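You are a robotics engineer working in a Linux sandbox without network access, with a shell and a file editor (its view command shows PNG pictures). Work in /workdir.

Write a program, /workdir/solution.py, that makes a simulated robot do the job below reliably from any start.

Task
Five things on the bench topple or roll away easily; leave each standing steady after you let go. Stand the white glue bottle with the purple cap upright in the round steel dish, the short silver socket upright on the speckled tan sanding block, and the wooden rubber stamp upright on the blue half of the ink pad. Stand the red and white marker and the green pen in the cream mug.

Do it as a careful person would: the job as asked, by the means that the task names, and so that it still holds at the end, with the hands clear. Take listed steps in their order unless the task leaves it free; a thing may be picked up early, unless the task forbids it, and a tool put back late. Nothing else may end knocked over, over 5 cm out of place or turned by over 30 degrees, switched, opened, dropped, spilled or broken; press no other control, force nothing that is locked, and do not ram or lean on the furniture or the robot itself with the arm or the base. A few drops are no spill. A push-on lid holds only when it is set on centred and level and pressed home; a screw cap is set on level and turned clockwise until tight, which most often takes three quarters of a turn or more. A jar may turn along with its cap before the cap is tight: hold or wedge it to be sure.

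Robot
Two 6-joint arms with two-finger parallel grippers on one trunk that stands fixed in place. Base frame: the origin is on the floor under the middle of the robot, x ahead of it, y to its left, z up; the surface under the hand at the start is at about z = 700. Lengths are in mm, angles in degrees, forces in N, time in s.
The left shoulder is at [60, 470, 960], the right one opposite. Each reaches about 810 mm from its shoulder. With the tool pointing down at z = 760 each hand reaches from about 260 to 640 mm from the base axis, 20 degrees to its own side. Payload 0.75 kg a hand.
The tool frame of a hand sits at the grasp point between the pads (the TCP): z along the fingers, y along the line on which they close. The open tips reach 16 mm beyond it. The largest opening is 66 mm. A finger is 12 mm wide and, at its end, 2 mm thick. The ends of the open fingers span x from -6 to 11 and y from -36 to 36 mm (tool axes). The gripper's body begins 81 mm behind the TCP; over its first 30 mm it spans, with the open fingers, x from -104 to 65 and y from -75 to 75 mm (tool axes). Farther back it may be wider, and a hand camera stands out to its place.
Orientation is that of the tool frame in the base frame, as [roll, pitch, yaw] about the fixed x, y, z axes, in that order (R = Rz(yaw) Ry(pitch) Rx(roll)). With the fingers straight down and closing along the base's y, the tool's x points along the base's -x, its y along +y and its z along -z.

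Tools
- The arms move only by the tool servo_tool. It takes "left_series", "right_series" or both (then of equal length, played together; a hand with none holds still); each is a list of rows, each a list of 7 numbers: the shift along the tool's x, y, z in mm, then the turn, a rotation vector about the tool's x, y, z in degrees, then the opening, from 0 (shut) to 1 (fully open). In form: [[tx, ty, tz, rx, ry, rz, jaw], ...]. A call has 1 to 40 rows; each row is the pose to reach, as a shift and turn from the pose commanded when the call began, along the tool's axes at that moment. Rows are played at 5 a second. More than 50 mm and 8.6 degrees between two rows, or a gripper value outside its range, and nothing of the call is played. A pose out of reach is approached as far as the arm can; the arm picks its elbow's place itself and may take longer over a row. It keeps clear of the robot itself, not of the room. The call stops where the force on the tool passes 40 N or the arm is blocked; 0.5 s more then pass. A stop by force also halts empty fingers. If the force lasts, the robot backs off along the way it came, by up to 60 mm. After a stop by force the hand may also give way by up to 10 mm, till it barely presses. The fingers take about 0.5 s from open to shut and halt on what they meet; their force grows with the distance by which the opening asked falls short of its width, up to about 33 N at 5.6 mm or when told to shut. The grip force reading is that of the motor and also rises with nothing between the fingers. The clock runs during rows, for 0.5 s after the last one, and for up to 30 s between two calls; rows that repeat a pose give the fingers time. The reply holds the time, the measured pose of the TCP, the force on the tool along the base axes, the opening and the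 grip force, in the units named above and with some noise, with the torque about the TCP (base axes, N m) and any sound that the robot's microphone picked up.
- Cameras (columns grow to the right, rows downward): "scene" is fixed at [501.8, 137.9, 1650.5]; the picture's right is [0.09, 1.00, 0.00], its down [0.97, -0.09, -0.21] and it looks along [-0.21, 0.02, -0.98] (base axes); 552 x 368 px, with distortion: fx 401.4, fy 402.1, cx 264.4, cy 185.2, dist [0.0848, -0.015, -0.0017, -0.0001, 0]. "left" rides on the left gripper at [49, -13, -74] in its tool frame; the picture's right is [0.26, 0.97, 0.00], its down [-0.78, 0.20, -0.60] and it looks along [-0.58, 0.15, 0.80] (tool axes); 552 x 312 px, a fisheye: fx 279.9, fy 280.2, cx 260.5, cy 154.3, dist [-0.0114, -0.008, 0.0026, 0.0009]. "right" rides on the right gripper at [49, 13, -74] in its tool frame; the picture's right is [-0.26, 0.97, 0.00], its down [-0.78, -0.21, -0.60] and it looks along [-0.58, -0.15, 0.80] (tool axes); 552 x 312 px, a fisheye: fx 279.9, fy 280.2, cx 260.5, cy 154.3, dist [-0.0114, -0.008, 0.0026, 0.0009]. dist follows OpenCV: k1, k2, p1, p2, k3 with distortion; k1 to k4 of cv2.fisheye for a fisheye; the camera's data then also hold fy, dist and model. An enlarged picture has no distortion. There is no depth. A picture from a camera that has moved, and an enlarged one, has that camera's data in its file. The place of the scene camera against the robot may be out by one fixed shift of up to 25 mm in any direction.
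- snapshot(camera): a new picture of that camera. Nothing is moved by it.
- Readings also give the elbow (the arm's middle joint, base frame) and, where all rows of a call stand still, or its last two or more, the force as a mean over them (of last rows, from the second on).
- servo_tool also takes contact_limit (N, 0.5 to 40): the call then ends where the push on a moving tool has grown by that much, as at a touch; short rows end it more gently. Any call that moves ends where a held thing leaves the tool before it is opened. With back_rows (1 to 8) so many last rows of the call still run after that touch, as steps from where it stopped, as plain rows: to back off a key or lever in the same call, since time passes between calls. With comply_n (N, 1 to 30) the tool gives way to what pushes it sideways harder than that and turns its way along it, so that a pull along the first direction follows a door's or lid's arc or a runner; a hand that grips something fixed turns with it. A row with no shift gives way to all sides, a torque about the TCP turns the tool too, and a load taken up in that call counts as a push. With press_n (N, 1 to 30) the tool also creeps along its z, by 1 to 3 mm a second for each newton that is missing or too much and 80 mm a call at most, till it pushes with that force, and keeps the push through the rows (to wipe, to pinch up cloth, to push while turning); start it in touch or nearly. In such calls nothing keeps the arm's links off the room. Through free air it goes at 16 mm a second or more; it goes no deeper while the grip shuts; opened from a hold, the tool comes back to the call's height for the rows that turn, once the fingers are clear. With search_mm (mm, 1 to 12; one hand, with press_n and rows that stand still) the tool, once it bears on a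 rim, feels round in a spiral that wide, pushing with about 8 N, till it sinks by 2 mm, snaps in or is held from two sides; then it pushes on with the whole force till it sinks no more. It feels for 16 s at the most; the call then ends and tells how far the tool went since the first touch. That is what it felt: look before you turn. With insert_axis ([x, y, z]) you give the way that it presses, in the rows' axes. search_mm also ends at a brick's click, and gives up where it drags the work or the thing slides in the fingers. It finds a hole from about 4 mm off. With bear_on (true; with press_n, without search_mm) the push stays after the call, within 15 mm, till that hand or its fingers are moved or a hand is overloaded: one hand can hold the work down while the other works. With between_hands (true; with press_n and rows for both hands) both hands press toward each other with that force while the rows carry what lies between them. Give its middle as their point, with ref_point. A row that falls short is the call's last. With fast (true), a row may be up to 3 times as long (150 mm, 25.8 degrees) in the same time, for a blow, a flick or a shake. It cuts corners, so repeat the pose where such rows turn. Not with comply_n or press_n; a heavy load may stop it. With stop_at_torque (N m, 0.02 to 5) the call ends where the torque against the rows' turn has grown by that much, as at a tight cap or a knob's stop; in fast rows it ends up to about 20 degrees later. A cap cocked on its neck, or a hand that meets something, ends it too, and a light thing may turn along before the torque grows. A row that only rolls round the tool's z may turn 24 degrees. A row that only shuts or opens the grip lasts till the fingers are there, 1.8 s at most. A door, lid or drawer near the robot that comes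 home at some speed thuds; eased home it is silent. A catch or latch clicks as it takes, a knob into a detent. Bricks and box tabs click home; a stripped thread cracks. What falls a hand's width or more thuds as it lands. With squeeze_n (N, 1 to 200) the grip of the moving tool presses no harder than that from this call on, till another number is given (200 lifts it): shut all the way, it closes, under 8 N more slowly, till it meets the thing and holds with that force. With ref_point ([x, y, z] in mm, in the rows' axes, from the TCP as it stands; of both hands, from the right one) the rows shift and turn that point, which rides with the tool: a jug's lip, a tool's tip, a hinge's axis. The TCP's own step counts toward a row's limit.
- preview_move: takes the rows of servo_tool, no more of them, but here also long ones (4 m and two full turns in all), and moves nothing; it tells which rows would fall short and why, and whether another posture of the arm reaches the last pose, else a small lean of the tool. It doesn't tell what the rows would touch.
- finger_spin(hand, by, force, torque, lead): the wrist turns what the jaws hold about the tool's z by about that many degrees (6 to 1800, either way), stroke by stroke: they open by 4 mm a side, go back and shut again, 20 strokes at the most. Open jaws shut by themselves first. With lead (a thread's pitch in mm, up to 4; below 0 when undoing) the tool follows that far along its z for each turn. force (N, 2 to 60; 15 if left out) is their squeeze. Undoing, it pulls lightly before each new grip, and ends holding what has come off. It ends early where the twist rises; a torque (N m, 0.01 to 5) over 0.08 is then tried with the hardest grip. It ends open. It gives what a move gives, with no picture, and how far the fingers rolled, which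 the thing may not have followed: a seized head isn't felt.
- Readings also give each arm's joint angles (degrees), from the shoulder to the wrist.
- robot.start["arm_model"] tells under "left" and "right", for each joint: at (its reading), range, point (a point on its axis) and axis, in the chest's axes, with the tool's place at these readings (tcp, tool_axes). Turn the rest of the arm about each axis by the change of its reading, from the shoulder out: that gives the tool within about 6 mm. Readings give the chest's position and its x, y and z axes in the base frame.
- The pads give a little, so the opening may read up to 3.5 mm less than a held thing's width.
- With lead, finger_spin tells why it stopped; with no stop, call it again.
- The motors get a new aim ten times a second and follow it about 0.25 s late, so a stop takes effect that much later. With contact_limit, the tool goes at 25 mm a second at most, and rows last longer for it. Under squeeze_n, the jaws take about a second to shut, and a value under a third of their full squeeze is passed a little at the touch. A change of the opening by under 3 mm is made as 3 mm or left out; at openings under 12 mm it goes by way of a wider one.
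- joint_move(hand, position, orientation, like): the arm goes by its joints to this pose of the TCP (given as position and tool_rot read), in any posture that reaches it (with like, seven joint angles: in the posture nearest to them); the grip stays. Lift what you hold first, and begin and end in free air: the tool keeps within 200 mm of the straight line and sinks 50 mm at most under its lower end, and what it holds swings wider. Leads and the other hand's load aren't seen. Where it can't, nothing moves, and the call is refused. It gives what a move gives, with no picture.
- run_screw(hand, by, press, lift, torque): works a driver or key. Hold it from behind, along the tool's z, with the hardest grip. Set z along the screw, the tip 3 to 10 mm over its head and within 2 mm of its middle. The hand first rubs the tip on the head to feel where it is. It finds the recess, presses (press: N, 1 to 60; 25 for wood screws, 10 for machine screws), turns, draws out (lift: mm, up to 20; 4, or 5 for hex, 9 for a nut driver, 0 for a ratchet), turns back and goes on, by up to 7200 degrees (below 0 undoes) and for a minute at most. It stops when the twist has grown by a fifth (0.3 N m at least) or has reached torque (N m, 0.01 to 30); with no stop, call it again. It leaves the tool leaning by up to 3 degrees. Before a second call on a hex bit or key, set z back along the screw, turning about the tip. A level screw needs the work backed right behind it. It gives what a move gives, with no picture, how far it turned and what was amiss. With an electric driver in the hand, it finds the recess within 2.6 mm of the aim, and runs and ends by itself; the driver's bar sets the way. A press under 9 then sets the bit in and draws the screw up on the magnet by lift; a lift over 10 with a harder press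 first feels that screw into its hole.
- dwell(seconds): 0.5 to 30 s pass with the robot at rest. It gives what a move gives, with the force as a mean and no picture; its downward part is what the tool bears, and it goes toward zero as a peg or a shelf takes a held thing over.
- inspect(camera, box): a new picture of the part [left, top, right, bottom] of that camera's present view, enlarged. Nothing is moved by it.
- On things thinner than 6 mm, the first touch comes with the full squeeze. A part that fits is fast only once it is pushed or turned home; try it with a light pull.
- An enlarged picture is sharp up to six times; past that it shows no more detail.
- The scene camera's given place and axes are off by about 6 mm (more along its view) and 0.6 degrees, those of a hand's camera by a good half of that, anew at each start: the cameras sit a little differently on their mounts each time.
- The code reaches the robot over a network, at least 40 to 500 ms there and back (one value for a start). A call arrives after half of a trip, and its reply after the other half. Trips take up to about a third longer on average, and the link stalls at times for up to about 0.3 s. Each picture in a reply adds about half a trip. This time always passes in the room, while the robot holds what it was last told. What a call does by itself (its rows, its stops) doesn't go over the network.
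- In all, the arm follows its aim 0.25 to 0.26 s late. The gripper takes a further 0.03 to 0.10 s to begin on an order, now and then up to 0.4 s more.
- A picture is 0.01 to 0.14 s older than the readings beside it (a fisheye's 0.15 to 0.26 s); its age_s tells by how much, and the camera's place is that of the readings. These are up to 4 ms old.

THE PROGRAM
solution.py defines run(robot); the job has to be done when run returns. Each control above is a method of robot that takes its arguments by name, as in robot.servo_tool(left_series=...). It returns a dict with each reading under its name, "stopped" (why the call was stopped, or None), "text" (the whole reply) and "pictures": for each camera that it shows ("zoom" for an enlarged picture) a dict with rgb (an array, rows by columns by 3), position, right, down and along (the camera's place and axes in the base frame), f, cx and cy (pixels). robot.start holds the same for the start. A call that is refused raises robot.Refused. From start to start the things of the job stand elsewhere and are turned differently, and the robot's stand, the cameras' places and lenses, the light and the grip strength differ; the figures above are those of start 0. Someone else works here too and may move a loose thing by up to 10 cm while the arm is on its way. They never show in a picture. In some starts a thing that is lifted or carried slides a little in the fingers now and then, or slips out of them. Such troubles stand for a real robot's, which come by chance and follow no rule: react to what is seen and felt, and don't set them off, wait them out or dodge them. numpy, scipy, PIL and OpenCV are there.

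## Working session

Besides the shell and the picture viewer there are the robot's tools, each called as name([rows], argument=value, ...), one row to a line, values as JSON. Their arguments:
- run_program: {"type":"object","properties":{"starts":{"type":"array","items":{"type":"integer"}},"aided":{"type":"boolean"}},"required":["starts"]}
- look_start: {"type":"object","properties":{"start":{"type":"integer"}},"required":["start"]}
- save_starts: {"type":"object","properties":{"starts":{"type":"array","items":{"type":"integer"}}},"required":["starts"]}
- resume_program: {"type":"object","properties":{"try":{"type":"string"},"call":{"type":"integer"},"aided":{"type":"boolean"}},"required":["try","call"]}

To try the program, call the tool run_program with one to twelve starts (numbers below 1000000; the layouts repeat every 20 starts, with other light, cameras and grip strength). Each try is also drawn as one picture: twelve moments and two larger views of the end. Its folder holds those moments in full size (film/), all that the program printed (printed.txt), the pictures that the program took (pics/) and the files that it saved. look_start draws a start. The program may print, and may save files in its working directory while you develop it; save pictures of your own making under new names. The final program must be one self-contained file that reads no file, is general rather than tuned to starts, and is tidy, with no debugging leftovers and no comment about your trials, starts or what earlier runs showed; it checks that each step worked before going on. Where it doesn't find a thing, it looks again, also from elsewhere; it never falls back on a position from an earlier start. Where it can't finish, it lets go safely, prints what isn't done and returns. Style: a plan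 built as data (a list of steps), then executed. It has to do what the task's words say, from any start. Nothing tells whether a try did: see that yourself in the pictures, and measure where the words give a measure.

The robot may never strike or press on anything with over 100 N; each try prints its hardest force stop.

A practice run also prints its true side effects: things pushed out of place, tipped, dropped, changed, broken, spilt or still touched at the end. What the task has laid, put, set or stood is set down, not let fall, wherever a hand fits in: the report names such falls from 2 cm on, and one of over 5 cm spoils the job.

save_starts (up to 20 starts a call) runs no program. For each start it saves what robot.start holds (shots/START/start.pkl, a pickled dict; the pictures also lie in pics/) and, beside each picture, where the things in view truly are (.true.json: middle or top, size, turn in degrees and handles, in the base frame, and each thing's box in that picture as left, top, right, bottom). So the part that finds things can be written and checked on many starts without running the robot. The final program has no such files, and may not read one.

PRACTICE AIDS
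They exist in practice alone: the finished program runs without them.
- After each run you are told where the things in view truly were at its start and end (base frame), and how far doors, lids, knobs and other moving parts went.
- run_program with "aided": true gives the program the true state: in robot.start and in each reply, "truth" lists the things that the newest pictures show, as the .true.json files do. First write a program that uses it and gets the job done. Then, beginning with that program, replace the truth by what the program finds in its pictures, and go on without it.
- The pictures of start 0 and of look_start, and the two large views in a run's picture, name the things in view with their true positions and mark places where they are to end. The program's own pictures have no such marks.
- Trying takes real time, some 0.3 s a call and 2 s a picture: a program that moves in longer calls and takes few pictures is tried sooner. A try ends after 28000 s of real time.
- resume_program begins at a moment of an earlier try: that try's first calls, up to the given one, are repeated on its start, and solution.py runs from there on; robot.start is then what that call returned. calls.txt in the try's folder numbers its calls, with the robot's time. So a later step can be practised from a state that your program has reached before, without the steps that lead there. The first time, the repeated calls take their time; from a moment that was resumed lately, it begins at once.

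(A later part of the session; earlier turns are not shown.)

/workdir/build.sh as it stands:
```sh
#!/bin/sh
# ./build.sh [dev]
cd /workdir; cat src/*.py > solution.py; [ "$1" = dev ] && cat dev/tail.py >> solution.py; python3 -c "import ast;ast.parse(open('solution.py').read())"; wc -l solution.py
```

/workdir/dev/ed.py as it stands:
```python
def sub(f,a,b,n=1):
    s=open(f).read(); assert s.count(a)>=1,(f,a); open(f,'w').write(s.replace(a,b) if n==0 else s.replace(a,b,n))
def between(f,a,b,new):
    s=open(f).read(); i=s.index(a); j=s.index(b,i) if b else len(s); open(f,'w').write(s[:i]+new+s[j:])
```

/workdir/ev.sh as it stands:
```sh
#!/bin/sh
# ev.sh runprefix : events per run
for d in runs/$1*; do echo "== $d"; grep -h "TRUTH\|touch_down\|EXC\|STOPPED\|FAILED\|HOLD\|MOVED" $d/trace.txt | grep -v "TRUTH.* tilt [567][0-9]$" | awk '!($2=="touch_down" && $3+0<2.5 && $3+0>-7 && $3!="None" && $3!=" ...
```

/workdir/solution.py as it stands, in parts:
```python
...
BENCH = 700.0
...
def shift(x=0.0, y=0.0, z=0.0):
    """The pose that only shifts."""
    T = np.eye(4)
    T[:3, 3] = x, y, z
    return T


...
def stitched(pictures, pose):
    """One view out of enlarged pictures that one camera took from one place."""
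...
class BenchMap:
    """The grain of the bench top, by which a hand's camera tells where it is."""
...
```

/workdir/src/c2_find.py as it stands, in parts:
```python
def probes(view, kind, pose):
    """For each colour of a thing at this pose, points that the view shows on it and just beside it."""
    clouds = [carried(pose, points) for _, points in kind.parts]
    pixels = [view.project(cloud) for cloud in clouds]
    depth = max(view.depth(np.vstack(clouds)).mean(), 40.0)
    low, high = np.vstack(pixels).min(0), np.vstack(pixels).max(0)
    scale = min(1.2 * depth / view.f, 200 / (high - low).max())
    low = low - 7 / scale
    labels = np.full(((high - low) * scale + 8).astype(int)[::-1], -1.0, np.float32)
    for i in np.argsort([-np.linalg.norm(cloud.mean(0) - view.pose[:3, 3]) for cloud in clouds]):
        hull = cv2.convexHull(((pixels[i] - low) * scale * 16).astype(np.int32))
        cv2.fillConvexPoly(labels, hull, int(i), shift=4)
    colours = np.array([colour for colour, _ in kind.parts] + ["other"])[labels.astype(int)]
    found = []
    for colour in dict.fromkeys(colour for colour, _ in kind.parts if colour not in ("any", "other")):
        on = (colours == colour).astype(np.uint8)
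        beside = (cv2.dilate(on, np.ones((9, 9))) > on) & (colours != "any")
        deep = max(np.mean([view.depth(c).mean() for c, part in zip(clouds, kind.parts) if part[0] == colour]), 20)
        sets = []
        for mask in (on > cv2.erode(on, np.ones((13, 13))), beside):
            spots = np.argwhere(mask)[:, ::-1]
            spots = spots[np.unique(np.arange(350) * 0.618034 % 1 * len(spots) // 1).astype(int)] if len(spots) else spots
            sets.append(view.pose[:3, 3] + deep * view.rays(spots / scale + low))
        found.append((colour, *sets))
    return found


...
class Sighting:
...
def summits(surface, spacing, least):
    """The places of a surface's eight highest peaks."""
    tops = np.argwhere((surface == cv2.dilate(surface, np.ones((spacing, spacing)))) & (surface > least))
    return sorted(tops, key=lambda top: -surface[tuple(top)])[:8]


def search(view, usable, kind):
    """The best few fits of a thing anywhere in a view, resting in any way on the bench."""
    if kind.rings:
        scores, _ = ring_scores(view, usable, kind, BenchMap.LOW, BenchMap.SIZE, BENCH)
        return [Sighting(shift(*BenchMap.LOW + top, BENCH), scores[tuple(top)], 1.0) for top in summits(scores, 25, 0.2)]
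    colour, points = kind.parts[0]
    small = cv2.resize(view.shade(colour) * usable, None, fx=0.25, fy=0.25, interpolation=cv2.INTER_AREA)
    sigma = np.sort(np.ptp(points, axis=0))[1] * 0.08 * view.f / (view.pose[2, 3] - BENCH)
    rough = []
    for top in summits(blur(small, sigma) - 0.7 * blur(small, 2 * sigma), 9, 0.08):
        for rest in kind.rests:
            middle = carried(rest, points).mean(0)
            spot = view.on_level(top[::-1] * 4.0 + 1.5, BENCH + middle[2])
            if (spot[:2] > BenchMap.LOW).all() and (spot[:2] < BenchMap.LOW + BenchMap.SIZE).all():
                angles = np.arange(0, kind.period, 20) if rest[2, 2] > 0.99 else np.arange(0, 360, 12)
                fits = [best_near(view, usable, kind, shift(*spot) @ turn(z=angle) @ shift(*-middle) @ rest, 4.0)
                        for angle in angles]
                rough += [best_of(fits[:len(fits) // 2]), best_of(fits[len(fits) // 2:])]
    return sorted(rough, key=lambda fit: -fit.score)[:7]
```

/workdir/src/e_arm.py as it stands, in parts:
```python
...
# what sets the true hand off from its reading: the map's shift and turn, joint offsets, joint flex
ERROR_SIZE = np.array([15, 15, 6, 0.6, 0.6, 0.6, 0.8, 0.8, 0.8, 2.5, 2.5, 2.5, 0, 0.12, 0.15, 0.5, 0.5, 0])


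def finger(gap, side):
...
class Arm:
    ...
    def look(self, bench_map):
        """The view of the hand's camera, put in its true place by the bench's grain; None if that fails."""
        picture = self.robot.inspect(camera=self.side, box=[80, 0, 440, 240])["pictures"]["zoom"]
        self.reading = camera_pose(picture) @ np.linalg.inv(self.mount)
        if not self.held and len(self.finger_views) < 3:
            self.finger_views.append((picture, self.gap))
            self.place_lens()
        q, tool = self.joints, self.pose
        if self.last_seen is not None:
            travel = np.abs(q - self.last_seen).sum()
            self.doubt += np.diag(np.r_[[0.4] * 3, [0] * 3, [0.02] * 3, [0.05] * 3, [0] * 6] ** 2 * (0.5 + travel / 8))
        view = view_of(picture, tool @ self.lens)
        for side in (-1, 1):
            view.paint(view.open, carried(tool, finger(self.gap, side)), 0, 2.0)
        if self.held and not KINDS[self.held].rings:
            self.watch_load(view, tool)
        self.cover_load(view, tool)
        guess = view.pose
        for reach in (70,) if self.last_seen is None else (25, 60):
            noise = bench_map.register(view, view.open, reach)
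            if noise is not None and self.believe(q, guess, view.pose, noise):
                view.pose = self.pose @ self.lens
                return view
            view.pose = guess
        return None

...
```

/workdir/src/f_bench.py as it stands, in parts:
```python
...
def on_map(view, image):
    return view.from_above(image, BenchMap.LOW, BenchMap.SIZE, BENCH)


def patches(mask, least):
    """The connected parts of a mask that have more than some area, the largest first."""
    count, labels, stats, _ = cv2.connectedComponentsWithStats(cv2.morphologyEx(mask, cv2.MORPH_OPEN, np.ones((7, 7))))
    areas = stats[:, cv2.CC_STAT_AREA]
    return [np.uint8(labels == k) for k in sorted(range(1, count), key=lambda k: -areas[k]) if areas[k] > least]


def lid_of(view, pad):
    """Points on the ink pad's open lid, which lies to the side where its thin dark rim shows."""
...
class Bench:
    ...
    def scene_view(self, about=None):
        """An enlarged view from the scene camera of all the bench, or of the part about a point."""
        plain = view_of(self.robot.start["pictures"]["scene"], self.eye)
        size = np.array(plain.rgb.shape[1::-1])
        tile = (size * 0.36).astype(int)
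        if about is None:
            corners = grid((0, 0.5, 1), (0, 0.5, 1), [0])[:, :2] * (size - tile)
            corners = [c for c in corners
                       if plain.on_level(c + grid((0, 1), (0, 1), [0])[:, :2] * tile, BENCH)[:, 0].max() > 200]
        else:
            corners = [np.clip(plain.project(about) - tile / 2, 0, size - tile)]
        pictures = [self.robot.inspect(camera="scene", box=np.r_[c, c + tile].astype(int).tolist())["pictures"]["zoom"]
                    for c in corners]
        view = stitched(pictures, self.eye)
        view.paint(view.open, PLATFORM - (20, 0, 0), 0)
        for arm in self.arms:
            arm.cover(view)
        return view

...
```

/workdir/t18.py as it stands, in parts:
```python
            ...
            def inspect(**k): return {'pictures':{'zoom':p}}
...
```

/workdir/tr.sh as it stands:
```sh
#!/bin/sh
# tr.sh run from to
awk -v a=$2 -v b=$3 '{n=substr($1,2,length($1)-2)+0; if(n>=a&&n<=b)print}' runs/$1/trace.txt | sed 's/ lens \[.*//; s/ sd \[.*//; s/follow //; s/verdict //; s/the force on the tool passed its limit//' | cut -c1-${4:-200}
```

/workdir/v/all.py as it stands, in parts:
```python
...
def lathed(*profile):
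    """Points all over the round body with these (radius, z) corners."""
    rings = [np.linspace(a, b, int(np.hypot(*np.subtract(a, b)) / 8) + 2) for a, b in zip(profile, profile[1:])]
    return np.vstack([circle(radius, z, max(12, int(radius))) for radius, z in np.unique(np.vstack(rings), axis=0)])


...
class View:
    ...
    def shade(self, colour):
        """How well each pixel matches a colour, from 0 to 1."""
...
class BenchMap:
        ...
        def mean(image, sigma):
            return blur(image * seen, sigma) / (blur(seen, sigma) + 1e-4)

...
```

resume_program(try="010_start15", call=99, aided=true)

```text
start 15: the program ran to its end; ended at 409 s after 140 calls; force stops 0; side effects: socket was dropped, not set down; picture: runs/019_start15/film.png
truly, at the start (base frame, mm): glue bottle middle [279.0, -335.0, 787.0], turned 1.0 degrees; screw dish top [500.0, -240.0, 714.0], turned -90.0 degrees; 19 mm socket middle [388.0, -256.0, 714.0], turned -87.0 degrees; sanding block middle [550.0, -100.0, 715.0], turned -90.0 degrees; rubber stamp middle [547.0, 28.0, 739.0], turned 64.0 degrees; ink pad top [474.0, 175.0, 714.0], turned 118.0 degrees; marker pen middle [268.0, -150.0, 709.0], turned 138.0 degrees; mug middle [378.0, -7.0, 747.0], turned 105.0 degrees; pen middle [248.0, -3.0, 705.0], turned 54.0 degrees; ink pad middle [442.0, 158.0, 708.0], turned 118.0 degrees; spray bottle trigger middle [494.0, -466.0, 925.0], turned to -0.0 degrees (shut 0.0, open 20.0); steel parts dish middle [500.0, -240.0, 721.0], turned -90.0 degrees; spray bottle middle [530.0, -460.0, 835.0], turned 10.0 degrees; cross-head screwdriver middle [753.0, 6.0, 711.0], turned -22.0 degrees; parts drawer middle [367.0, -170.0, 591.0],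 slid to 0.0 (shut 0.0, open 330.0)
truly, at the end (base frame, mm): glue bottle middle [281.0, -333.0, 787.0], turned 2.0 degrees; screw dish top [500.0, -240.0, 714.0], turned -90.0 degrees; 19 mm socket middle [357.0, -247.0, 714.0], turned -151.0 degrees; sanding block middle [550.0, -100.0, 715.0], turned -90.0 degrees; rubber stamp middle [471.0, 170.0, 753.0], turned -64.0 degrees; ink pad top [471.0, 170.0, 714.0], turned 117.0 degrees; marker pen middle [268.0, -150.0, 709.0], turned 138.0 degrees; mug middle [345.0, -66.0, 747.0], turned 105.0 degrees; pen middle [248.0, -3.0, 705.0], turned 54.0 degrees
truly, parts that move: spray bottle trigger turns from 0 (shut) to 20 (open) degrees: -0 at the start, -0 to -0 on the way, -0 at the end; parts drawer slides from 0 (shut) to 330 (open) mm: 0 at the start, 0 to 0 on the way, 0 at the end; tool drawer slides from 0 (shut) to 330 (open) mm: 0 at the start, 0 to 0 on the way, 0 at the end; third castor wheel turns from 0 (shut) to 360 (open) degrees: -0 at the start, -0 to -0 on the way, -0 at the end
stamp to pad: no arm has a clear way to do it
stamp to pad: no arm has a clear way to do it
stamp to pad: no arm has a clear way to do it
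done: all five things stand in their places
calls 136 time 408.1 real 425
```

```bash
cd /workdir && grep -n "TRUTH\|plan_move\|touch_down\|STOPPED\|HOLD\|MOVED" runs/019_start15/trace.txt | cut -c1-170; grep -B8 "TRUTH mug" runs/019_start15/trace.txt | cut -c1-170 | head -30
```

```text
2:[10] plan_move EXC Setback('no arm has a clear way to do it')
4:[18] plan_move EXC Setback('no arm has a clear way to do it')
6:[26] plan_move EXC Setback('no arm has a clear way to do it')
8:[34] plan_move stamp->None left cost 5.8 tilt 20>20 q [-42 51 78 -21 37 -36] [-50 48 84 -7 67 74]
12:[38] TRUTH mug [378 -7 747] -> [345 -66 747] tilt 0
35:[50] TRUTH ink pad [474 175 714] -> [473 167 714] tilt None
36:[50] TRUTH ink pad [442 159 708] -> [441 150 708] tilt 0
63:[73] touch_down -1.0 after [-1.0 1.2 -0.5]
70:[86] plan_move stamp->pad left cost 1.8 tilt 38>-52 q [-39 39 116 -64 38 137] [-57 46 93 70 56 48]
121:[123] touch_down 1.2 after [-0.3 0.5 1.2]
[18] plan_move EXC Setback('no arm has a clear way to do it')
[26] survey pad[494 174 707] block[571 -100 715] mug[403 -24 748] dish[521 -240 721] bottle[301 -333 788] stamp[461 60 716] marker[290 -152 709] pen[269 -4 705] socket[37
[26] plan_move EXC Setback('no arm has a clear way to do it')
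[34] survey pad[494 174 707] block[571 -100 715] mug[403 -24 748] dish[521 -240 721] bottle[301 -333 788] stamp[461 60 716] marker[290 -152 709] pen[269 -4 705] socket[37
[34] plan_move stamp->None left cost 5.8 tilt 20>20 q [-42 51 78 -21 37 -36] [-50 48 84 -7 67 74]
[35] follow l p40 at [344 167 951] miss [-0.2 -0.7 -0.0] dq [0.02 0.05 -0.04 -0.28 -0.04 0.18] h [1 1 -1 -1 -1 1] gap 66.0 F [-10 9 -2]
[36] believe True [24.8 3.6 -0.0 -0.1 2.7 -1.1] sd [0.3 0.3 0.4] lens [0.5 3.6 -2.4]
[37] set_fingers 55 -> 55.0
[38] TRUTH mug [378 -7 747] -> [345 -66 747] tilt 0
```

```bash
cd /workdir && cp -r src v/src_019 && ./build.sh && awk 'length>116 {print FILENAME": "FNR": "length}' src/*.py; python3 -m pyflakes solution.py 2>&1 | head; cat > t61.py <<'EOF'
import ast,collections
src=open('solution.py').read(); t=ast.parse(src)
uses=collections.Counter()
for n in ast.walk(t):
    if isinstance(n,ast.Name) and isinstance(n.ctx,ast.Load): uses[n.id]+=1
    if isinstance(n,ast.Attribute) and isinstance(n.ctx,ast.Load): uses[n.attr]+=1
for n in ast.walk(t):
    if isinstance(n,(ast.FunctionDef,ast.ClassDef)) and not uses[n.name]: print('unused def',n.name)
    if isinstance(n,ast.Attribute) and isinstance(n.ctx,ast.Store) and not uses[n.attr]: print('unused attr',n.attr)
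    if isinstance(n,ast.Name) and isinstance(n.ctx,ast.Store) and not uses[n.id] and n.id!='_': print('unused name',n.id)
    if isinstance(n,ast.FunctionDef):
        loads={m.id for m in ast.walk(n) if isinstance(m,ast.Name) and isinstance(m.ctx,ast.Load)}
        for a in n.args.args:
            if a.arg not in loads and a.arg!='self': print('unused arg',n.name,a.arg)
        for m in ast.walk(n):
            if isinstance(m,ast.Name) and isinstance(m.ctx,ast.Store) and m.id not in loads and m.id!='_': print('unused local',n.name,m.id)
EOF
python3 t61.py
```

```text
1696 solution.py
src/c2_find.py: 22: 122
src/c2_find.py: 132: 121
src/e_arm.py: 117: 119
src/f_bench.py: 18: 119
src/f_bench.py: 55: 119
src/f_bench.py: 93: 117
src/f_bench.py: 122: 118
src/g_plan.py: 51: 117
python3.13: No module named pyflakes
unused def run
unused def __post_init__
unused def __init__
unused def __init__
unused def __init__
unused def __init__
```

```bash
cd /workdir && cat > e1.py <<'EOF'
exec(open('dev/ed.py').read())
sub('src/c2_find.py','''            spots = spots[np.unique(np.arange(350) * 0.618034 % 1 * len(spots) // 1).astype(int)] if len(spots) else spots
''','''            if len(spots):
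                spots = spots[np.unique((SCATTER * len(spots)).astype(int))]
''')
sub('src/c2_find.py','''def probes(view, kind, pose):
''','''# ------------------------------------------------------------------------------------ fitting

SCATTER = np.arange(350) * 0.618034 % 1     # shares by which a long list is sampled evenly


def probes(view, kind, pose):
''')
sub('src/c2_find.py','''        return [Sighting(shift(*BenchMap.LOW + top, BENCH), scores[tuple(top)], 1.0) for top in summits(scores, 25, 0.2)]
''','''        return [Sighting(shift(*BenchMap.LOW + top, BENCH), scores[tuple(top)], 1.0)
                for top in summits(scores, 25, 0.2)]
''')
sub('src/e_arm.py','''            travel = np.abs(q - self.last_seen).sum()
            self.doubt += np.diag(np.r_[[0.4] * 3, [0] * 3, [0.02] * 3, [0.05] * 3, [0] * 6] ** 2 * (0.5 + travel / 8))
''','''            self.doubt += np.diag(ERROR_DRIFT ** 2) * (0.5 + np.abs(q - self.last_seen).sum() / 8)
''')
sub('src/e_arm.py','''0.5, 0.5, 0])
''','''0.5, 0.5, 0])
ERROR_DRIFT = np.repeat([0.4, 0, 0.02, 0.05, 0, 0], 3)     # how these change for each 8 degrees of joint travel
''')
sub('src/f_bench.py','''    count, labels, stats, _ = cv2.connectedComponentsWithStats(cv2.morphologyEx(mask, cv2.MORPH_OPEN, np.ones((7, 7))))
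''','''    solid = cv2.morphologyEx(mask, cv2.MORPH_OPEN, np.ones((7, 7)))
    count, labels, stats, _ = cv2.connectedComponentsWithStats(solid)
''')
sub('src/f_bench.py','''        pictures = [self.robot.inspect(camera="scene", box=np.r_[c, c + tile].astype(int).tolist())["pictures"]["zoom"]
                    for c in corners]
        view = stitched(pictures, self.eye)
''','''        boxes = [np.r_[corner, corner + tile].astype(int).tolist() for corner in corners]
        view = stitched([self.robot.inspect(camera="scene", box=box)["pictures"]["zoom"] for box in boxes], self.eye)
''')
EOF
python3 e1.py; ./build.sh; awk 'length>119 {print FILENAME": "FNR": "length}' src/*.py; grep -n "^# ---" solution.py; sed -n 108,128p src/f_bench.py
```

```text
1703 solution.py
31:# ---------------------------------------------------------------------------------- geometry
106:# ------------------------------------------------------------------------------------ things
169:# ---------------------------------------------------------------------------------- pictures
399:# ------------------------------------------------------------------------------------ fitting
554:# -------------------------------------------------------------------------------- kinematics
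622:# --------------------------------------------------------------------------------------- arm
926:# ------------------------------------------------------------------------------------- bench
1207:# ---------------------------------------------------------------------------------- planning
1462:# --------------------------------------------------------------------------------------- job

    def take_stock(self, view):
        """Note the free room on the bench top, and take whatever else is on it for an obstacle."""
        free = self.top & sum(patches(self.map.add(view, self.bare(view, self.poses, 6.0)), 1500))
        bare = self.bare(view, self.poses, 22.0)    # clear of the things' shadows too
        self.room = cv2.distanceTransform(free, cv2.DIST_L2, 5)
        stuff = self.top & on_map(view, bare) & (1 - cv2.dilate(free, np.ones((11, 11))))
        thick = cv2.distanceTransform(stuff, cv2.DIST_L2, 5)[::6, ::6]
        spots = np.argwhere(thick > 3)
        clutter = [np.c_[BenchMap.LOW + 6 * spots, BENCH + np.minimum(4 * thick[tuple(spots.T)], 35)]]
        white = np.uint8(on_map(view, view.shade("white") * bare) > 0.4) & self.top & (1 - free)
        for patch in patches(cv2.morphologyEx(white, cv2.MORPH_CLOSE, np.ones((15, 15))), 1200):    # a tall bottle
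            nearest = min(BenchMap.LOW + np.argwhere(patch)[::5] - self.eye[:2, 3], key=np.linalg.norm)
            foot = self.eye[:2, 3] + nearest * (1 + 35 / max(np.linalg.norm(nearest), 1))
            if np.linalg.norm(foot - self.poses.get("pad", DOWN)[:2, 3]) > 140:     # and not a glare on the pad's lid
                clutter.append(lathed((52, 0), (52, 275), (1, 275)) + (*foot, BENCH))
        if "pad" in self.poses:
            clutter.append(lid_of(view, self.poses["pad"]))
        self.clutter = np.vstack(clutter)

    def usable(self, view, name):
```

```bash
cd /workdir && cat > e1.py <<'EOF'
exec(open('dev/ed.py').read())
between('src/f_bench.py','''        clutter = [np.c_[BenchMap.LOW + 6 * spots''','''        self.clutter = np.vstack(clutter)''','''        lid = lid_of(view, self.poses["pad"]) if "pad" in self.poses else np.zeros((1, 3))
        clutter = [lid, np.c_[BenchMap.LOW + 6 * spots, BENCH + np.minimum(4 * thick[tuple(spots.T)], 35)]]
        white = np.uint8(on_map(view, view.shade("white") * bare) > 0.4) & self.top & (1 - free)
        for patch in patches(cv2.morphologyEx(white, cv2.MORPH_CLOSE, np.ones((15, 15))), 1200):
            nearest = min(BenchMap.LOW + np.argwhere(patch)[::5] - self.eye[:2, 3], key=np.linalg.norm)
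            foot = self.eye[:2, 3] + nearest * (1 + 35 / max(np.linalg.norm(nearest), 1))
            if np.linalg.norm(foot - lid.mean(0)[:2]) > 105:    # no glare on the lid, so a tall spray bottle
                clutter.append(lathed((52, 0), (52, 275), (1, 275)) + (*foot, BENCH))
''')
EOF
python3 e1.py; ./build.sh dev
```

```text
1779 solution.py
```

run_program(starts=[45,46,47,48,49,50,51,52,53,54], aided=true)

```text
start 45: the program ran to its end; ended at 601 s after 316 calls; force stops 0; side effects: none; picture: runs/020_start45/film.png
truly, at the start (base frame, mm): glue bottle middle [570.0, -139.0, 787.0], turned -161.0 degrees; screw dish top [665.0, 113.0, 714.0], turned -45.0 degrees; 19 mm socket middle [403.0, 103.0, 714.0], turned 160.0 degrees; sanding block middle [601.0, 247.0, 715.0], turned -45.0 degrees; rubber stamp middle [436.0, 322.0, 739.0], turned -30.0 degrees; ink pad top [356.0, 278.0, 714.0], turned 127.0 degrees; marker pen middle [431.0, -6.0, 709.0], turned 27.0 degrees; mug middle [484.0, 192.0, 747.0], turned -67.0 degrees; pen middle [294.0, 103.0, 705.0], turned -24.0 degrees; worn castor middle [506.0, 543.0, 1229.0], turned -45.0 degrees; worn castor wheel middle [508.0, 540.0, 1245.0], turned to -0.0 degrees (shut 0.0, open 360.0); ink pad middle [327.0, 256.0, 708.0], turned 127.0 degrees; height lever rod middle [557.0, 519.0, 708.0], turned -58.0 degrees; gas lift column middle [455.0, 829.0, 1090.0], slid to 69.2 (shut 0.0, open 100.0); five-star base middle [455.0, 829.0, 1168.0], turned to -0.0 degrees (shut 0.0, open 360.0); cross-head screwdriver middle [670.0, 466.0, 711.0], turned 23.0 degrees
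truly, at the end (base frame, mm): glue bottle middle [664.0, 115.0, 801.0], turned -137.0 degrees; 19 mm socket middle [602.0, 247.0, 744.0], turned 133.0 degrees; sanding block middle [601.0, 247.0, 715.0], turned -45.0 degrees; rubber stamp middle [357.0, 276.0, 753.0], turned -57.0 degrees; ink pad top [356.0, 278.0, 714.0], turned 127.0 degrees; marker pen middle [472.0, 194.0, 771.0], turned 64.0 degrees; mug middle [484.0, 192.0, 747.0], turned -67.0 degrees; pen middle [460.0, 206.0, 767.0], turned -115.0 degrees
truly, parts that move: worn castor wheel turns from 0 (shut) to 360 (open) degrees: -0 at the start, -0 to -0 on the way, -0 at the end; gas lift column slides from 0 (shut) to 100 (open) mm: 69.2 at the start, 69.2 to 69.2 on the way, 69.2 at the end; five-star base turns from 0 (shut) to 360 (open) degrees: -0 at the start, -0 to -0 on the way, -0 at the end; spray bottle trigger turns from 0 (shut) to 20 (open) degrees: -0 at the start, -0 to -0 on the way, -0 at the end; parts drawer slides from 0 (shut) to 330 (open) mm: 0 at the start, 0 to 0 on the way, 0 at the end; spare castor wheel turns from 0 (shut) to 360 (open) degrees: -0 at the start, -0 to -0 on the way, -0 at the end
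done: all five things stand in their places
calls 316 time 598.3 real 880

start 46: the program ran to its end; ended at 718 s after 354 calls; force stops 0; side effects: none; picture: runs/020_start46/film.png
truly, at the start (base frame, mm): glue bottle middle [308.0, -159.0, 787.0], turned -89.0 degrees; screw dish top [500.0, -40.0, 714.0], turned -90.0 degrees; 19 mm socket middle [342.0, 59.0, 714.0], turned 178.0 degrees; sanding block middle [550.0, 100.0, 715.0], turned -90.0 degrees; rubber stamp middle [538.0, 210.0, 739.0], turned 150.0 degrees; ink pad top [307.0, 434.0, 714.0], turned -103.0 degrees; marker pen middle [237.0, -31.0, 709.0], turned -85.0 degrees; mug middle [428.0, 143.0, 747.0], turned 174.0 degrees; pen middle [272.0, 179.0, 705.0], turned -161.0 degrees; ink pad middle [342.0, 426.0, 708.0], turned -103.0 degrees; steel parts dish middle [500.0, -40.0, 721.0], turned -90.0 degrees; spray bottle middle [530.0, -260.0, 835.0], turned 10.0 degrees; cross-head screwdriver middle [753.0, 206.0, 711.0], turned -22.0 degrees; spare plate screw middle [478.0, -204.0, 704.0], turned 170.0 degrees; height lever rod middle [711.0, 323.0, 708.0], turned -103.0 degrees; spare plate screw middle [524.0, -158.0, 704.0], turned 40.0 degrees
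truly, at the end (base frame, mm): glue bottle middle [500.0, -37.0, 801.0], turned -129.0 degrees; screw dish top [500.0, -40.0, 714.0], turned -90.0 degrees; 19 mm socket middle [547.0, 101.0, 744.0], turned -150.0 degrees; sanding block middle [550.0, 100.0, 715.0], turned -90.0 degrees; rubber stamp middle [305.0, 433.0, 753.0], turned 75.0 degrees; ink pad top [307.0, 434.0, 714.0], turned -103.0 degrees; marker pen middle [433.0, 130.0, 772.0], turned 51.0 degrees; mug middle [428.0, 143.0, 747.0], turned 174.0 degrees; pen middle [449.0, 132.0, 766.0], turned 69.0 degrees
truly, parts that move: spare castor wheel turns from 0 (shut) to 360 (open) degrees: -0 at the start, -0 to -0 on the way, -0 at the end; parts drawer slides from 0 (shut) to 330 (open) mm: 0 at the start, 0 to 0 on the way, 0 at the end; spray bottle trigger turns from 0 (shut) to 20 (open) degrees: -0 at the start, -0 to -0 on the way, -0 at the end; tool drawer slides from 0 (shut) to 330 (open) mm: 0 at the start, 0 to 0 on the way, 0 at the end
bottle to dish: the bottle slid in the fingers, and was set down again
bottle to dish: the bottle slipped out of the fingers
pen to mug: the pen isn't where it was
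done: all five things stand in their places
calls 354 time 714.8 real 942

start 47: the program ran to its end; ended at 776 s after 386 calls; force stops 0; side effects: none; picture: runs/020_start47/film.png
truly, at the start (base frame, mm): glue bottle middle [414.0, -279.0, 787.0], turned 20.0 degrees; screw dish top [550.0, -240.0, 714.0], turned -90.0 degrees; 19 mm socket middle [423.0, -181.0, 714.0], turned -107.0 degrees; sanding block middle [600.0, -100.0, 715.0], turned -90.0 degrees; rubber stamp middle [575.0, 55.0, 739.0], turned 122.0 degrees; ink pad top [471.0, 133.0, 714.0], turned 92.0 degrees; marker pen middle [298.0, -234.0, 709.0], turned 94.0 degrees; mug middle [417.0, -75.0, 747.0], turned -177.0 degrees; pen middle [399.0, -2.0, 705.0], turned 4.0 degrees; ink pad middle [435.0, 131.0, 708.0], turned 92.0 degrees; spray bottle middle [580.0, -460.0, 835.0], turned 10.0 degrees; steel parts dish middle [550.0, -240.0, 721.0], turned -90.0 degrees; spare plate screw middle [544.0, -342.0, 704.0], turned -70.0 degrees; spare plate screw middle [528.0, -404.0, 704.0], turned 170.0 degrees; spare plate screw middle [574.0, -358.0, 704.0], turned 40.0 degrees; spare castor wheel middle [662.0, -395.0, 724.0], turned to -0.0 degrees (shut 0.0, open 360.0)
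truly, at the end (base frame, mm): glue bottle middle [554.0, -240.0, 801.0], turned 24.0 degrees; screw dish top [550.0, -240.0, 714.0], turned -90.0 degrees; 19 mm socket middle [601.0, -102.0, 744.0], turned -92.0 degrees; sanding block middle [600.0, -100.0, 715.0], turned -90.0 degrees; rubber stamp middle [473.0, 129.0, 753.0], turned 93.0 degrees; ink pad top [471.0, 133.0, 714.0], turned 92.0 degrees; marker pen middle [449.0, -78.0, 772.0], turned -31.0 degrees; mug middle [417.0, -75.0, 747.0], turned -177.0 degrees; pen middle [435.0, -63.0, 767.0], turned 50.0 degrees
truly, parts that move: spare castor wheel turns from 0 (shut) to 360 (open) degrees: -0 at the start, -0 to -0 on the way, -0 at the end; parts drawer slides from 0 (shut) to 330 (open) mm: 0 at the start, 0 to 0 on the way, 0 at the end; tool drawer slides from 0 (shut) to 330 (open) mm: 0 at the start, 0 to 0 on the way, 0 at the end
marker to mug: the marker slipped out of the fingers
done: all five things stand in their places
calls 386 time 773.1 real 1059

start 48: the program ran to its end; ended at 523 s after 265 calls; force stops 0; side effects: none; picture: runs/020_start48/film.png
truly, at the start (base frame, mm): glue bottle middle [349.0, -73.0, 787.0], turned -34.0 degrees; screw dish top [550.0, 10.0, 714.0], turned -90.0 degrees; 19 mm socket middle [388.0, 130.0, 714.0], turned 137.0 degrees; sanding block middle [600.0, 150.0, 715.0], turned -90.0 degrees; rubber stamp middle [526.0, 344.0, 739.0], turned -61.0 degrees; ink pad top [387.0, 359.0, 714.0], turned 56.0 degrees; marker pen middle [377.0, 79.0, 709.0], turned -4.0 degrees; mug middle [486.0, 184.0, 747.0], turned 176.0 degrees; pen middle [283.0, 200.0, 705.0], turned -110.0 degrees; spray bottle trigger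 middle [544.0, -216.0, 925.0], turned to -0.0 degrees (shut 0.0, open 20.0); ink pad middle [357.0, 379.0, 708.0], turned 56.0 degrees; spray bottle middle [580.0, -210.0, 835.0], turned 10.0 degrees; spare plate screw middle [544.0, -92.0, 704.0], turned -70.0 degrees; steel parts dish middle [550.0, 10.0, 721.0], turned -90.0 degrees; spare plate screw middle [528.0, -154.0, 704.0], turned 170.0 degrees
truly, at the end (base frame, mm): glue bottle middle [550.0, 10.0, 801.0], turned 1.0 degrees; screw dish top [550.0, 10.0, 714.0], turned -90.0 degrees; 19 mm socket middle [593.0, 164.0, 744.0], turned 59.0 degrees; sanding block middle [600.0, 150.0, 715.0], turned -90.0 degrees; rubber stamp middle [389.0, 358.0, 753.0], turned -123.0 degrees; ink pad top [387.0, 359.0, 714.0], turned 56.0 degrees; marker pen middle [503.0, 194.0, 768.0], turned -120.0 degrees; mug middle [486.0, 184.0, 747.0], turned 176.0 degrees; pen middle [518.0, 186.0, 766.0], turned -116.0 degrees
truly, parts that move: spray bottle trigger turns from 0 (shut) to 20 (open) degrees: -0 at the start, -0 to -0 on the way, -0 at the end; parts drawer slides from 0 (shut) to 330 (open) mm: 0 at the start, 0 to 0 on the way, 0 at the end; spare castor wheel turns from 0 (shut) to 360 (open) degrees: -0 at the start, -0 to -0 on the way, -0 at the end; tool drawer slides from 0 (shut) to 330 (open) mm: 0 at the start, 0 to 0 on the way, 0 at the end
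done: all five things stand in their places
calls 265 time 520.9 real 777

start 49: the program ran to its end; ended at 654 s after 294 calls; force stops 0; side effects: none; picture: runs/020_start49/film.png
truly, at the start (base frame, mm): glue bottle middle [340.0, -284.0, 787.0], turned -76.0 degrees; screw dish top [550.0, -240.0, 714.0], turned -90.0 degrees; 19 mm socket middle [445.0, -289.0, 714.0], turned 74.0 degrees; sanding block middle [600.0, -100.0, 715.0], turned -90.0 degrees; rubber stamp middle [543.0, 113.0, 739.0], turned 55.0 degrees; ink pad top [397.0, 209.0, 714.0], turned -157.0 degrees; marker pen middle [305.0, -129.0, 709.0], turned 157.0 degrees; mug middle [495.0, -71.0, 747.0], turned 102.0 degrees; pen middle [270.0, 54.0, 705.0], turned -99.0 degrees; ink pad middle [411.0, 176.0, 708.0], turned -157.0 degrees
truly, at the end (base frame, mm): glue bottle middle [554.0, -239.0, 801.0], turned -75.0 degrees; screw dish top [550.0, -240.0, 714.0], turned -90.0 degrees; 19 mm socket middle [610.0, -114.0, 744.0], turned 119.0 degrees; sanding block middle [600.0, -100.0, 715.0], turned -90.0 degrees; rubber stamp middle [397.0, 207.0, 753.0], turned 21.0 degrees; ink pad top [397.0, 209.0, 714.0], turned -157.0 degrees; marker pen middle [514.0, -88.0, 772.0], turned 178.0 degrees; mug middle [495.0, -71.0, 747.0], turned 102.0 degrees; pen middle [513.0, -69.0, 771.0], turned 160.0 degrees
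truly, parts that move: parts drawer slides from 0 (shut) to 330 (open) mm: 0 at the start, 0 to 0 on the way, 0 at the end; spray bottle trigger turns from 0 (shut) to 20 (open) degrees: -0 at the start, -0 to -0 on the way, -0 at the end; spare castor wheel turns from 0 (shut) to 360 (open) degrees: -0 at the start, -0 to -0 on the way, -0 at the end; tool drawer slides from 0 (shut) to 330 (open) mm: 0 at the start, 0 to 0 on the way, 0 at the end
pen to mug: the pen isn't where it was
done: all five things stand in their places
calls 294 time 650.9 real 914

start 50: the program ran to its end; ended at 510 s after 270 calls; force stops 0; side effects: none; picture: runs/020_start50/film.png
truly, at the start (base frame, mm): glue bottle middle [276.0, -343.0, 787.0], turned 144.0 degrees; screw dish top [500.0, -290.0, 714.0], turned -90.0 degrees; 19 mm socket middle [339.0, -185.0, 714.0], turned 96.0 degrees; sanding block middle [550.0, -150.0, 715.0], turned -90.0 degrees; rubber stamp middle [502.0, 37.0, 739.0], turned -143.0 degrees; ink pad top [357.0, 113.0, 714.0], turned 90.0 degrees; marker pen middle [244.0, -184.0, 709.0], turned -34.0 degrees; mug middle [418.0, -82.0, 747.0], turned -163.0 degrees; pen middle [258.0, -101.0, 705.0], turned -13.0 degrees; spray bottle trigger middle [494.0, -516.0, 925.0], turned to -0.0 degrees (shut 0.0, open 20.0); ink pad middle [321.0, 113.0, 708.0], turned 90.0 degrees; spray bottle middle [530.0, -510.0, 835.0], turned 10.0 degrees; spare plate screw middle [493.0, -392.0, 704.0], turned -70.0 degrees; steel parts dish middle [500.0, -290.0, 721.0], turned -90.0 degrees; spare plate screw middle [478.0, -454.0, 704.0], turned 170.0 degrees; spare plate screw middle [524.0, -408.0, 704.0], turned 40.0 degrees
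truly, at the end (base frame, mm): glue bottle middle [505.0, -287.0, 801.0], turned 130.0 degrees; screw dish top [500.0, -290.0, 714.0], turned -90.0 degrees; 19 mm socket middle [548.0, -149.0, 744.0], turned -31.0 degrees; sanding block middle [550.0, -150.0, 715.0], turned -90.0 degrees; rubber stamp middle [358.0, 112.0, 753.0], turned 91.0 degrees; ink pad top [357.0, 113.0, 714.0], turned 90.0 degrees; marker pen middle [449.0, -76.0, 771.0], turned -16.0 degrees; mug middle [418.0, -82.0, 747.0], turned -163.0 degrees; pen middle [435.0, -62.0, 767.0], turned 38.0 degrees
truly, parts that move: spray bottle trigger turns from 0 (shut) to 20 (open) degrees: -0 at the start, -0 to -0 on the way, -0 at the end; parts drawer slides from 0 (shut) to 330 (open) mm: 0 at the start, 0 to 0 on the way, 0 at the end; spare castor wheel turns from 0 (shut) to 360 (open) degrees: -0 at the start, -0 to -0 on the way, -0 at the end; tool drawer slides from 0 (shut) to 330 (open) mm: 0 at the start, 0 to 0 on the way, 0 at the end
done: all five things stand in their places
calls 270 time 508.1 real 792

start 51: the program ran to its end; ended at 556 s after 327 calls; force stops 0; side effects: none; picture: runs/020_start51/film.png
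truly, at the start (base frame, mm): glue bottle middle [334.0, -290.0, 787.0], turned 85.0 degrees; screw dish top [500.0, -290.0, 714.0], turned -90.0 degrees; 19 mm socket middle [373.0, -199.0, 714.0], turned 62.0 degrees; sanding block middle [550.0, -150.0, 715.0], turned -90.0 degrees; rubber stamp middle [562.0, -21.0, 739.0], turned -155.0 degrees; ink pad top [398.0, 138.0, 714.0], turned -58.0 degrees; marker pen middle [277.0, -253.0, 709.0], turned -86.0 degrees; mug middle [395.0, -47.0, 747.0], turned -27.0 degrees; pen middle [265.0, -11.0, 705.0], turned -80.0 degrees; ink pad middle [429.0, 157.0, 708.0], turned -58.0 degrees; steel parts dish middle [500.0, -290.0, 721.0], turned -90.0 degrees; spray bottle middle [530.0, -510.0, 835.0], turned 10.0 degrees; spare plate screw middle [493.0, -392.0, 704.0], turned -70.0 degrees; spare plate screw middle [478.0, -454.0, 704.0], turned 170.0 degrees; spare plate screw middle [524.0, -408.0, 704.0], turned 40.0 degrees; spare castor wheel middle [612.0, -445.0, 724.0], turned to -0.0 degrees (shut 0.0, open 360.0)
truly, at the end (base frame, mm): glue bottle middle [506.0, -286.0, 801.0], turned 68.0 degrees; screw dish top [500.0, -290.0, 714.0], turned -90.0 degrees; 19 mm socket middle [549.0, -149.0, 744.0], turned 165.0 degrees; sanding block middle [550.0, -150.0, 715.0], turned -90.0 degrees; rubber stamp middle [400.0, 137.0, 753.0], turned -57.0 degrees; ink pad top [398.0, 138.0, 714.0], turned -58.0 degrees; marker pen middle [395.0, -44.0, 772.0], turned 154.0 degrees; mug middle [395.0, -47.0, 747.0], turned -27.0 degrees; pen middle [390.0, -63.0, 774.0], turned -13.0 degrees
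truly, parts that move: spare castor wheel turns from 0 (shut) to 360 (open) degrees: -0 at the start, -0 to -0 on the way, -0 at the end; parts drawer slides from 0 (shut) to 330 (open) mm: 0 at the start, 0 to 0 on the way, 0 at the end; tool drawer slides from 0 (shut) to 330 (open) mm: 0 at the start, 0 to 0 on the way, 0 at the end
done: all five things stand in their places
calls 327 time 555.3 real 833

start 52: the program ran to its end; ended at 495 s after 273 calls; force stops 0; side effects: none; picture: runs/020_start52/film.png
truly, at the start (base frame, mm): glue bottle middle [317.0, -282.0, 787.0], turned 119.0 degrees; screw dish top [550.0, -240.0, 714.0], turned -90.0 degrees; 19 mm socket middle [434.0, -250.0, 714.0], turned -68.0 degrees; sanding block middle [600.0, -100.0, 715.0], turned -90.0 degrees; rubber stamp middle [510.0, 46.0, 739.0], turned -140.0 degrees; ink pad top [488.0, 201.0, 714.0], turned 125.0 degrees; marker pen middle [389.0, -171.0, 709.0], turned 164.0 degrees; mug middle [424.0, -59.0, 747.0], turned 20.0 degrees; pen middle [287.0, -49.0, 705.0], turned -89.0 degrees; spray bottle trigger middle [544.0, -466.0, 925.0], turned to -0.0 degrees (shut 0.0, open 20.0); steel parts dish middle [550.0, -240.0, 721.0], turned -90.0 degrees; spray bottle middle [580.0, -460.0, 835.0], turned 10.0 degrees; spare plate screw middle [543.0, -342.0, 704.0], turned -70.0 degrees; ink pad middle [458.0, 180.0, 708.0], turned 125.0 degrees; spare plate screw middle [528.0, -404.0, 704.0], turned 170.0 degrees; spare plate screw middle [574.0, -358.0, 704.0], turned 40.0 degrees
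truly, at the end (base frame, mm): glue bottle middle [557.0, -236.0, 801.0], turned 125.0 degrees; screw dish top [550.0, -240.0, 714.0], turned -90.0 degrees; 19 mm socket middle [599.0, -101.0, 744.0], turned -22.0 degrees; sanding block middle [600.0, -100.0, 715.0], turned -90.0 degrees; rubber stamp middle [488.0, 198.0, 753.0], turned -53.0 degrees; ink pad top [488.0, 201.0, 714.0], turned 125.0 degrees; marker pen middle [402.0, -52.0, 771.0], turned 104.0 degrees; mug middle [424.0, -59.0, 747.0], turned 20.0 degrees; pen middle [418.0, -52.0, 769.0], turned 112.0 degrees
truly, parts that move: spray bottle trigger turns from 0 (shut) to 20 (open) degrees: -0 at the start, -0 to -0 on the way, -0 at the end; parts drawer slides from 0 (shut) to 330 (open) mm: 0 at the start, 0 to 0 on the way, 0 at the end; spare castor wheel turns from 0 (shut) to 360 (open) degrees: -0 at the start, -0 to -0 on the way, -0 at the end; tool drawer slides from 0 (shut) to 330 (open) mm: 0 at the start, 0 to 0 on the way, 0 at the end
done: all five things stand in their places
calls 273 time 494.1 real 741

start 53: the program ran to its end; ended at 701 s after 282 calls; force stops 0; side effects: none; picture: runs/020_start53/film.png
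truly, at the start (base frame, mm): glue bottle middle [378.0, -66.0, 787.0], turned -37.0 degrees; screw dish top [512.0, 5.0, 714.0], turned 1.0 degrees; 19 mm socket middle [486.0, 183.0, 714.0], turned -97.0 degrees; sanding block middle [600.0, 150.0, 715.0], turned -90.0 degrees; rubber stamp middle [575.0, 336.0, 739.0], turned 4.0 degrees; ink pad top [400.0, 388.0, 714.0], turned -74.0 degrees; marker pen middle [375.0, 51.0, 709.0], turned 90.0 degrees; mug middle [418.0, 210.0, 747.0], turned -88.0 degrees; pen middle [264.0, 281.0, 705.0], turned -86.0 degrees; ink pad middle [435.0, 398.0, 708.0], turned -74.0 degrees; spray bottle trigger middle [544.0, -216.0, 925.0], turned to -0.0 degrees (shut 0.0, open 20.0); steel parts dish middle [512.0, 5.0, 721.0], turned 1.0 degrees; spray bottle middle [580.0, -210.0, 835.0], turned 10.0 degrees; spare plate screw middle [544.0, -92.0, 704.0], turned -70.0 degrees; spare plate screw middle [528.0, -154.0, 704.0], turned 170.0 degrees
truly, at the end (base frame, mm): glue bottle middle [514.0, 5.0, 801.0], turned -25.0 degrees; screw dish top [512.0, 5.0, 714.0], turned 1.0 degrees; 19 mm socket middle [599.0, 167.0, 744.0], turned 52.0 degrees; sanding block middle [600.0, 150.0, 715.0], turned -90.0 degrees; rubber stamp middle [403.0, 389.0, 753.0], turned -76.0 degrees; ink pad top [400.0, 388.0, 714.0], turned -74.0 degrees; marker pen middle [441.0, 264.0, 770.0], turned -168.0 degrees; mug middle [453.0, 251.0, 747.0], turned -87.0 degrees; pen middle [465.0, 264.0, 768.0], turned -71.0 degrees
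truly, parts that move: spray bottle trigger turns from 0 (shut) to 20 (open) degrees: -0 at the start, -0 to -0 on the way, -0 at the end; parts drawer slides from 0 (shut) to 330 (open) mm: 0 at the start, 0 to 0 on the way, 0 at the end; spare castor wheel turns from 0 (shut) to 360 (open) degrees: -0 at the start, -0 to -0 on the way, -0 at the end; tool drawer slides from 0 (shut) to 330 (open) mm: 0 at the start, 0 to 0 on the way, 0 at the end
done: all five things stand in their places
calls 282 time 695.9 real 900

start 54: the program ran to its end; ended at 544 s after 273 calls; force stops 0; side effects: none; picture: runs/020_start54/film.png
truly, at the start (base frame, mm): glue bottle middle [270.0, -348.0, 787.0], turned 36.0 degrees; screw dish top [500.0, -240.0, 714.0], turned -90.0 degrees; 19 mm socket middle [384.0, -301.0, 714.0], turned -73.0 degrees; sanding block middle [550.0, -100.0, 715.0], turned -90.0 degrees; rubber stamp middle [503.0, 70.0, 739.0], turned 99.0 degrees; ink pad top [375.0, 228.0, 714.0], turned -164.0 degrees; marker pen middle [325.0, -92.0, 709.0], turned 83.0 degrees; mug middle [419.0, -82.0, 747.0], turned 65.0 degrees; pen middle [247.0, 2.0, 705.0], turned 121.0 degrees; ink pad middle [385.0, 193.0, 708.0], turned -164.0 degrees; spray bottle trigger middle [494.0, -466.0, 925.0], turned to -0.0 degrees (shut 0.0, open 20.0); steel parts dish middle [500.0, -240.0, 721.0], turned -90.0 degrees; spray bottle middle [530.0, -460.0, 835.0], turned 10.0 degrees; spare plate screw middle [493.0, -342.0, 704.0], turned -70.0 degrees; spare plate screw middle [478.0, -404.0, 704.0], turned 170.0 degrees; spare plate screw middle [524.0, -358.0, 704.0], turned 40.0 degrees
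truly, at the end (base frame, mm): glue bottle middle [509.0, -234.0, 801.0], turned 39.0 degrees; screw dish top [500.0, -240.0, 714.0], turned -90.0 degrees; 19 mm socket middle [549.0, -98.0, 744.0], turned -102.0 degrees; sanding block middle [550.0, -100.0, 715.0], turned -90.0 degrees; rubber stamp middle [377.0, 227.0, 753.0], turned -165.0 degrees; ink pad top [375.0, 228.0, 714.0], turned -164.0 degrees; marker pen middle [418.0, -104.0, 768.0], turned -50.0 degrees; mug middle [419.0, -82.0, 747.0], turned 65.0 degrees; pen middle [409.0, -121.0, 773.0], turned 147.0 degrees
truly, parts that move: spray bottle trigger turns from 0 (shut) to 20 (open) degrees: -0 at the start, -0 to -0 on the way, -0 at the end; parts drawer slides from 0 (shut) to 330 (open) mm: 0 at the start, 0 to 0 on the way, 0 at the end; spare castor wheel turns from 0 (shut) to 360 (open) degrees: -0 at the start, -0 to -0 on the way, -0 at the end; tool drawer slides from 0 (shut) to 330 (open) mm: 0 at the start, 0 to 0 on the way, 0 at the end
done: all five things stand in their places
calls 273 time 541.3 real 812
```

```bash
cd /workdir && wc -l solution.py && ls runs | tail -10 | tr '\n' ' '; echo; ./ev.sh 020 110
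```

```text
1779 solution.py
020_start45 020_start46 020_start47 020_start48 020_start49 020_start50 020_start51 020_start52 020_start53 020_start54 
== runs/020_start45
[146] touch_down 2.6;[247] touch_down None;[302] touch_down None;

== runs/020_start46
[26] HOLD bottle [-2.6 -0.7 -12.9] [0.0 -0.0 -0.0];[59] STOPPED stopped in row 7 (right hand): the held thing left the tool; the commanded pose is now the measur;[59] follow EXC Setback('the bottle slipped out of the fingers');[260] touch_down None;[314] look FAILED;[341] TRUTH pen [460 133 777] -> [449 132 766] tilt 105;

== runs/020_start47
[44] touch_down 3.7;[173] look FAILED;[176] look FAILED;[188] STOPPED stopped in row 5 (right hand): the held thing left the tool; the commanded pose is now the measu;[188] follow EXC Setback('the marker slipped out of the fingers');[209] look FAILED;[212] look FAILED;[221] look FAILED;[245] touch_down None;[246] TRUTH marker pen [443 -75 777] -> [449 -78 772] tilt 84;[286] HOLD pen [30.2 -8.2 12.2] [0.0 36.0 -0.0];[311] touch_down None;[336] look FAILED;

== runs/020_start48
[197] touch_down None;[254] TRUTH pen [517 167 778] -> [518 186 766] tilt 85;

== runs/020_start49
[194] touch_down None;[212] TRUTH pen [270 54 705] -> [278 -3 705] tilt 0;[283] TRUTH pen [502 -69 779] -> [513 -69 771] tilt 89;

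== runs/020_start50
[166] look FAILED;[199] touch_down None;[256] touch_down None;

== runs/020_start51
[254] touch_down None;[281] look FAILED;

== runs/020_start52
[226] look FAILED;

== runs/020_start53
[47] TRUTH glue bottle [512 7 806] -> [514 5 801] tilt 0;[63] TRUTH mug [418 210 747] -> [453 251 747] tilt 0;[202] touch_down None;[229] look FAILED;

== runs/020_start54
[170] look FAILED;[200] touch_down None;
```

```bash
cd /workdir && cat ts.sh; ./ts.sh 020_start46 20 75 | cut -c1-150; echo; ./ts.sh 020_start47 168 200 | cut -c1-150
```

```text
#!/bin/sh
# ts.sh run from to : short trace
./tr.sh $1 $2 $3 400 | grep -v "scene None\|scene True\|believe True\|felt\|set_fingers" | sed 's/ dq \[[^]]*\]//; s/ h \[[^]]*\]//; s/ miss \[[^]]*\]//; s/ gap [0-9.]*//; s/ F \[.*//; s/survey .*/survey/; s/ shown / /; s/ score / /' | cut -c1-${4:-120} | tr '\n' ';'; echo
[20] bottle hand True 0.75 1.00 d [0.0 0.0 0.0];[21] r p12 at [302 -158 849];[22] bottle hand True 0.73 1.00 d [0.3 0.0 0.0];[25] r p12 touch at [305 

[168] marker hand True 0.80 1.00 d [-0.2 -1.3 0.0];[169] r p12 at [301 -173 763];[170] marker hand True 0.83 1.00 d [0.5 -0.9 0.0];[172] r p12 at [298
```

```bash
cd /workdir && ./ts.sh 020_start46 24 75 | fold -w 4000; echo; ./ts.sh 020_start47 172 200 | fold -w 4000; grep "plan_move" runs/020_start47/trace.txt | cut -c1-120
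```

```text
[25] r p12 touch at [305 -157 863];[26] HOLD bottle [-2.6 -0.7 -12.9] [0.0 -0.0 -0.0];[30] touch_down 0.1 after [4.2 1.5 -0.1];[32] r p12 touch at [272 -163 944];[34] r p40 at [34 -288 1079];[43] spot pad 0.00 1.00 [0 0 7] z1.00;[43] survey;[43] plan_move bottle->dish right cost 0.7 tilt 24>24 q [44 12 123 30 32 -73] [45 43 66 -2 46 -4];[45] r p40 at [300 -197 929];[46] bottle hand True 0.90 1.00 d [-0.6 2.8 0.0];[47] r p12 at [298 -178 896];[48] bottle hand True 0.92 0.84 d [0.0 0.3 0.0];[50] r p12 at [299 -167 868];[51] bottle hand True 0.89 0.89 d [0.0 0.3 0.0];[52] r p12 at [298 -157 848];[53] bottle hand True 0.84 0.99 d [0.0 0.0 0.0];[56] r p12 touch at [297 -155 859];[59] STOPPED stopped in row 7 (right hand): the held thing left the tool; the commanded pose is now the measured one;[59] EXC Setback('the bottle slipped out of the fingers');[61] r p12 touch at [294 -178 935];[62] r p40 at [35 -286 1075];[71] spot pad 0.00 1.00 [0 0 7] z1.00;[71] survey;[71] plan_move bottle->dish right cost 0.7 tilt 24>24 q [45 12 123 29 31 -72] [45 43 66 1 47 -12];[73] r p40 at [296 -192 931];[74] bottle hand True 0.90 1.00 d [-0.9 2.8 0.0];[75] r p12 at [294 -175 895];

[172] r p12 at [298 -187 739];[173] look FAILED;[174] spot marker 0.36 0.83 [299 -279 709] z0.00;[175] r p12 at [296 -197 727];[176] look FAILED;[177] spot marker 0.31 0.83 [299 -279 709] z0.00;[182] touch_down -0.1 after [-0.9 -1.4 0.1];[185] r p12 touch at [296 -197 739];[188] STOPPED stopped in row 5 (right hand): the held thing left the tool; the commanded pose is now the measured one;[188] EXC Setback('the marker slipped out of the fingers');[191] r p40 at [43 -290 1081];[200] spot marker 0.78 1.00 [290 -231 709] z0.00;[200] survey;[200] plan_move marker->mug right cost 1.9 tilt 31>-42 q [57 49 88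 -10 73 150] [60 43 80 -52 57 -68];
[10] plan_move bottle->dish right cost 0.1 tilt 14>14 q [27 13 118 1 35 -3] [24 34 80 0 52 -2]
[57] plan_move socket->block right cost 2.2 tilt 34>34 q [49 39 112 -80 25 124] [36 56 65 -8 24 12]
[113] plan_move stamp->pad left cost 2.1 tilt 34>34 q [-38 59 58 -8 30 12] [-32 40 95 -51 30 86]
[164] plan_move marker->mug right cost 1.8 tilt 31>-42 q [56 48 91 -12 71 147] [60 43 82 -52 56 -68]
[200] plan_move marker->mug right cost 1.9 tilt 31>-42 q [57 49 88 -10 73 150] [60 43 80 -52 57 -68]
[259] plan_move pen->mug right cost 2.8 tilt 30>-54 q [68 53 80 -43 41 96] [66 48 75 -57 75 -58]
[325] plan_move pen->mug right cost 5.0 tilt 8>-65 q [66 50 79 -10 50 92] [37 37 111 123 42 31]
```

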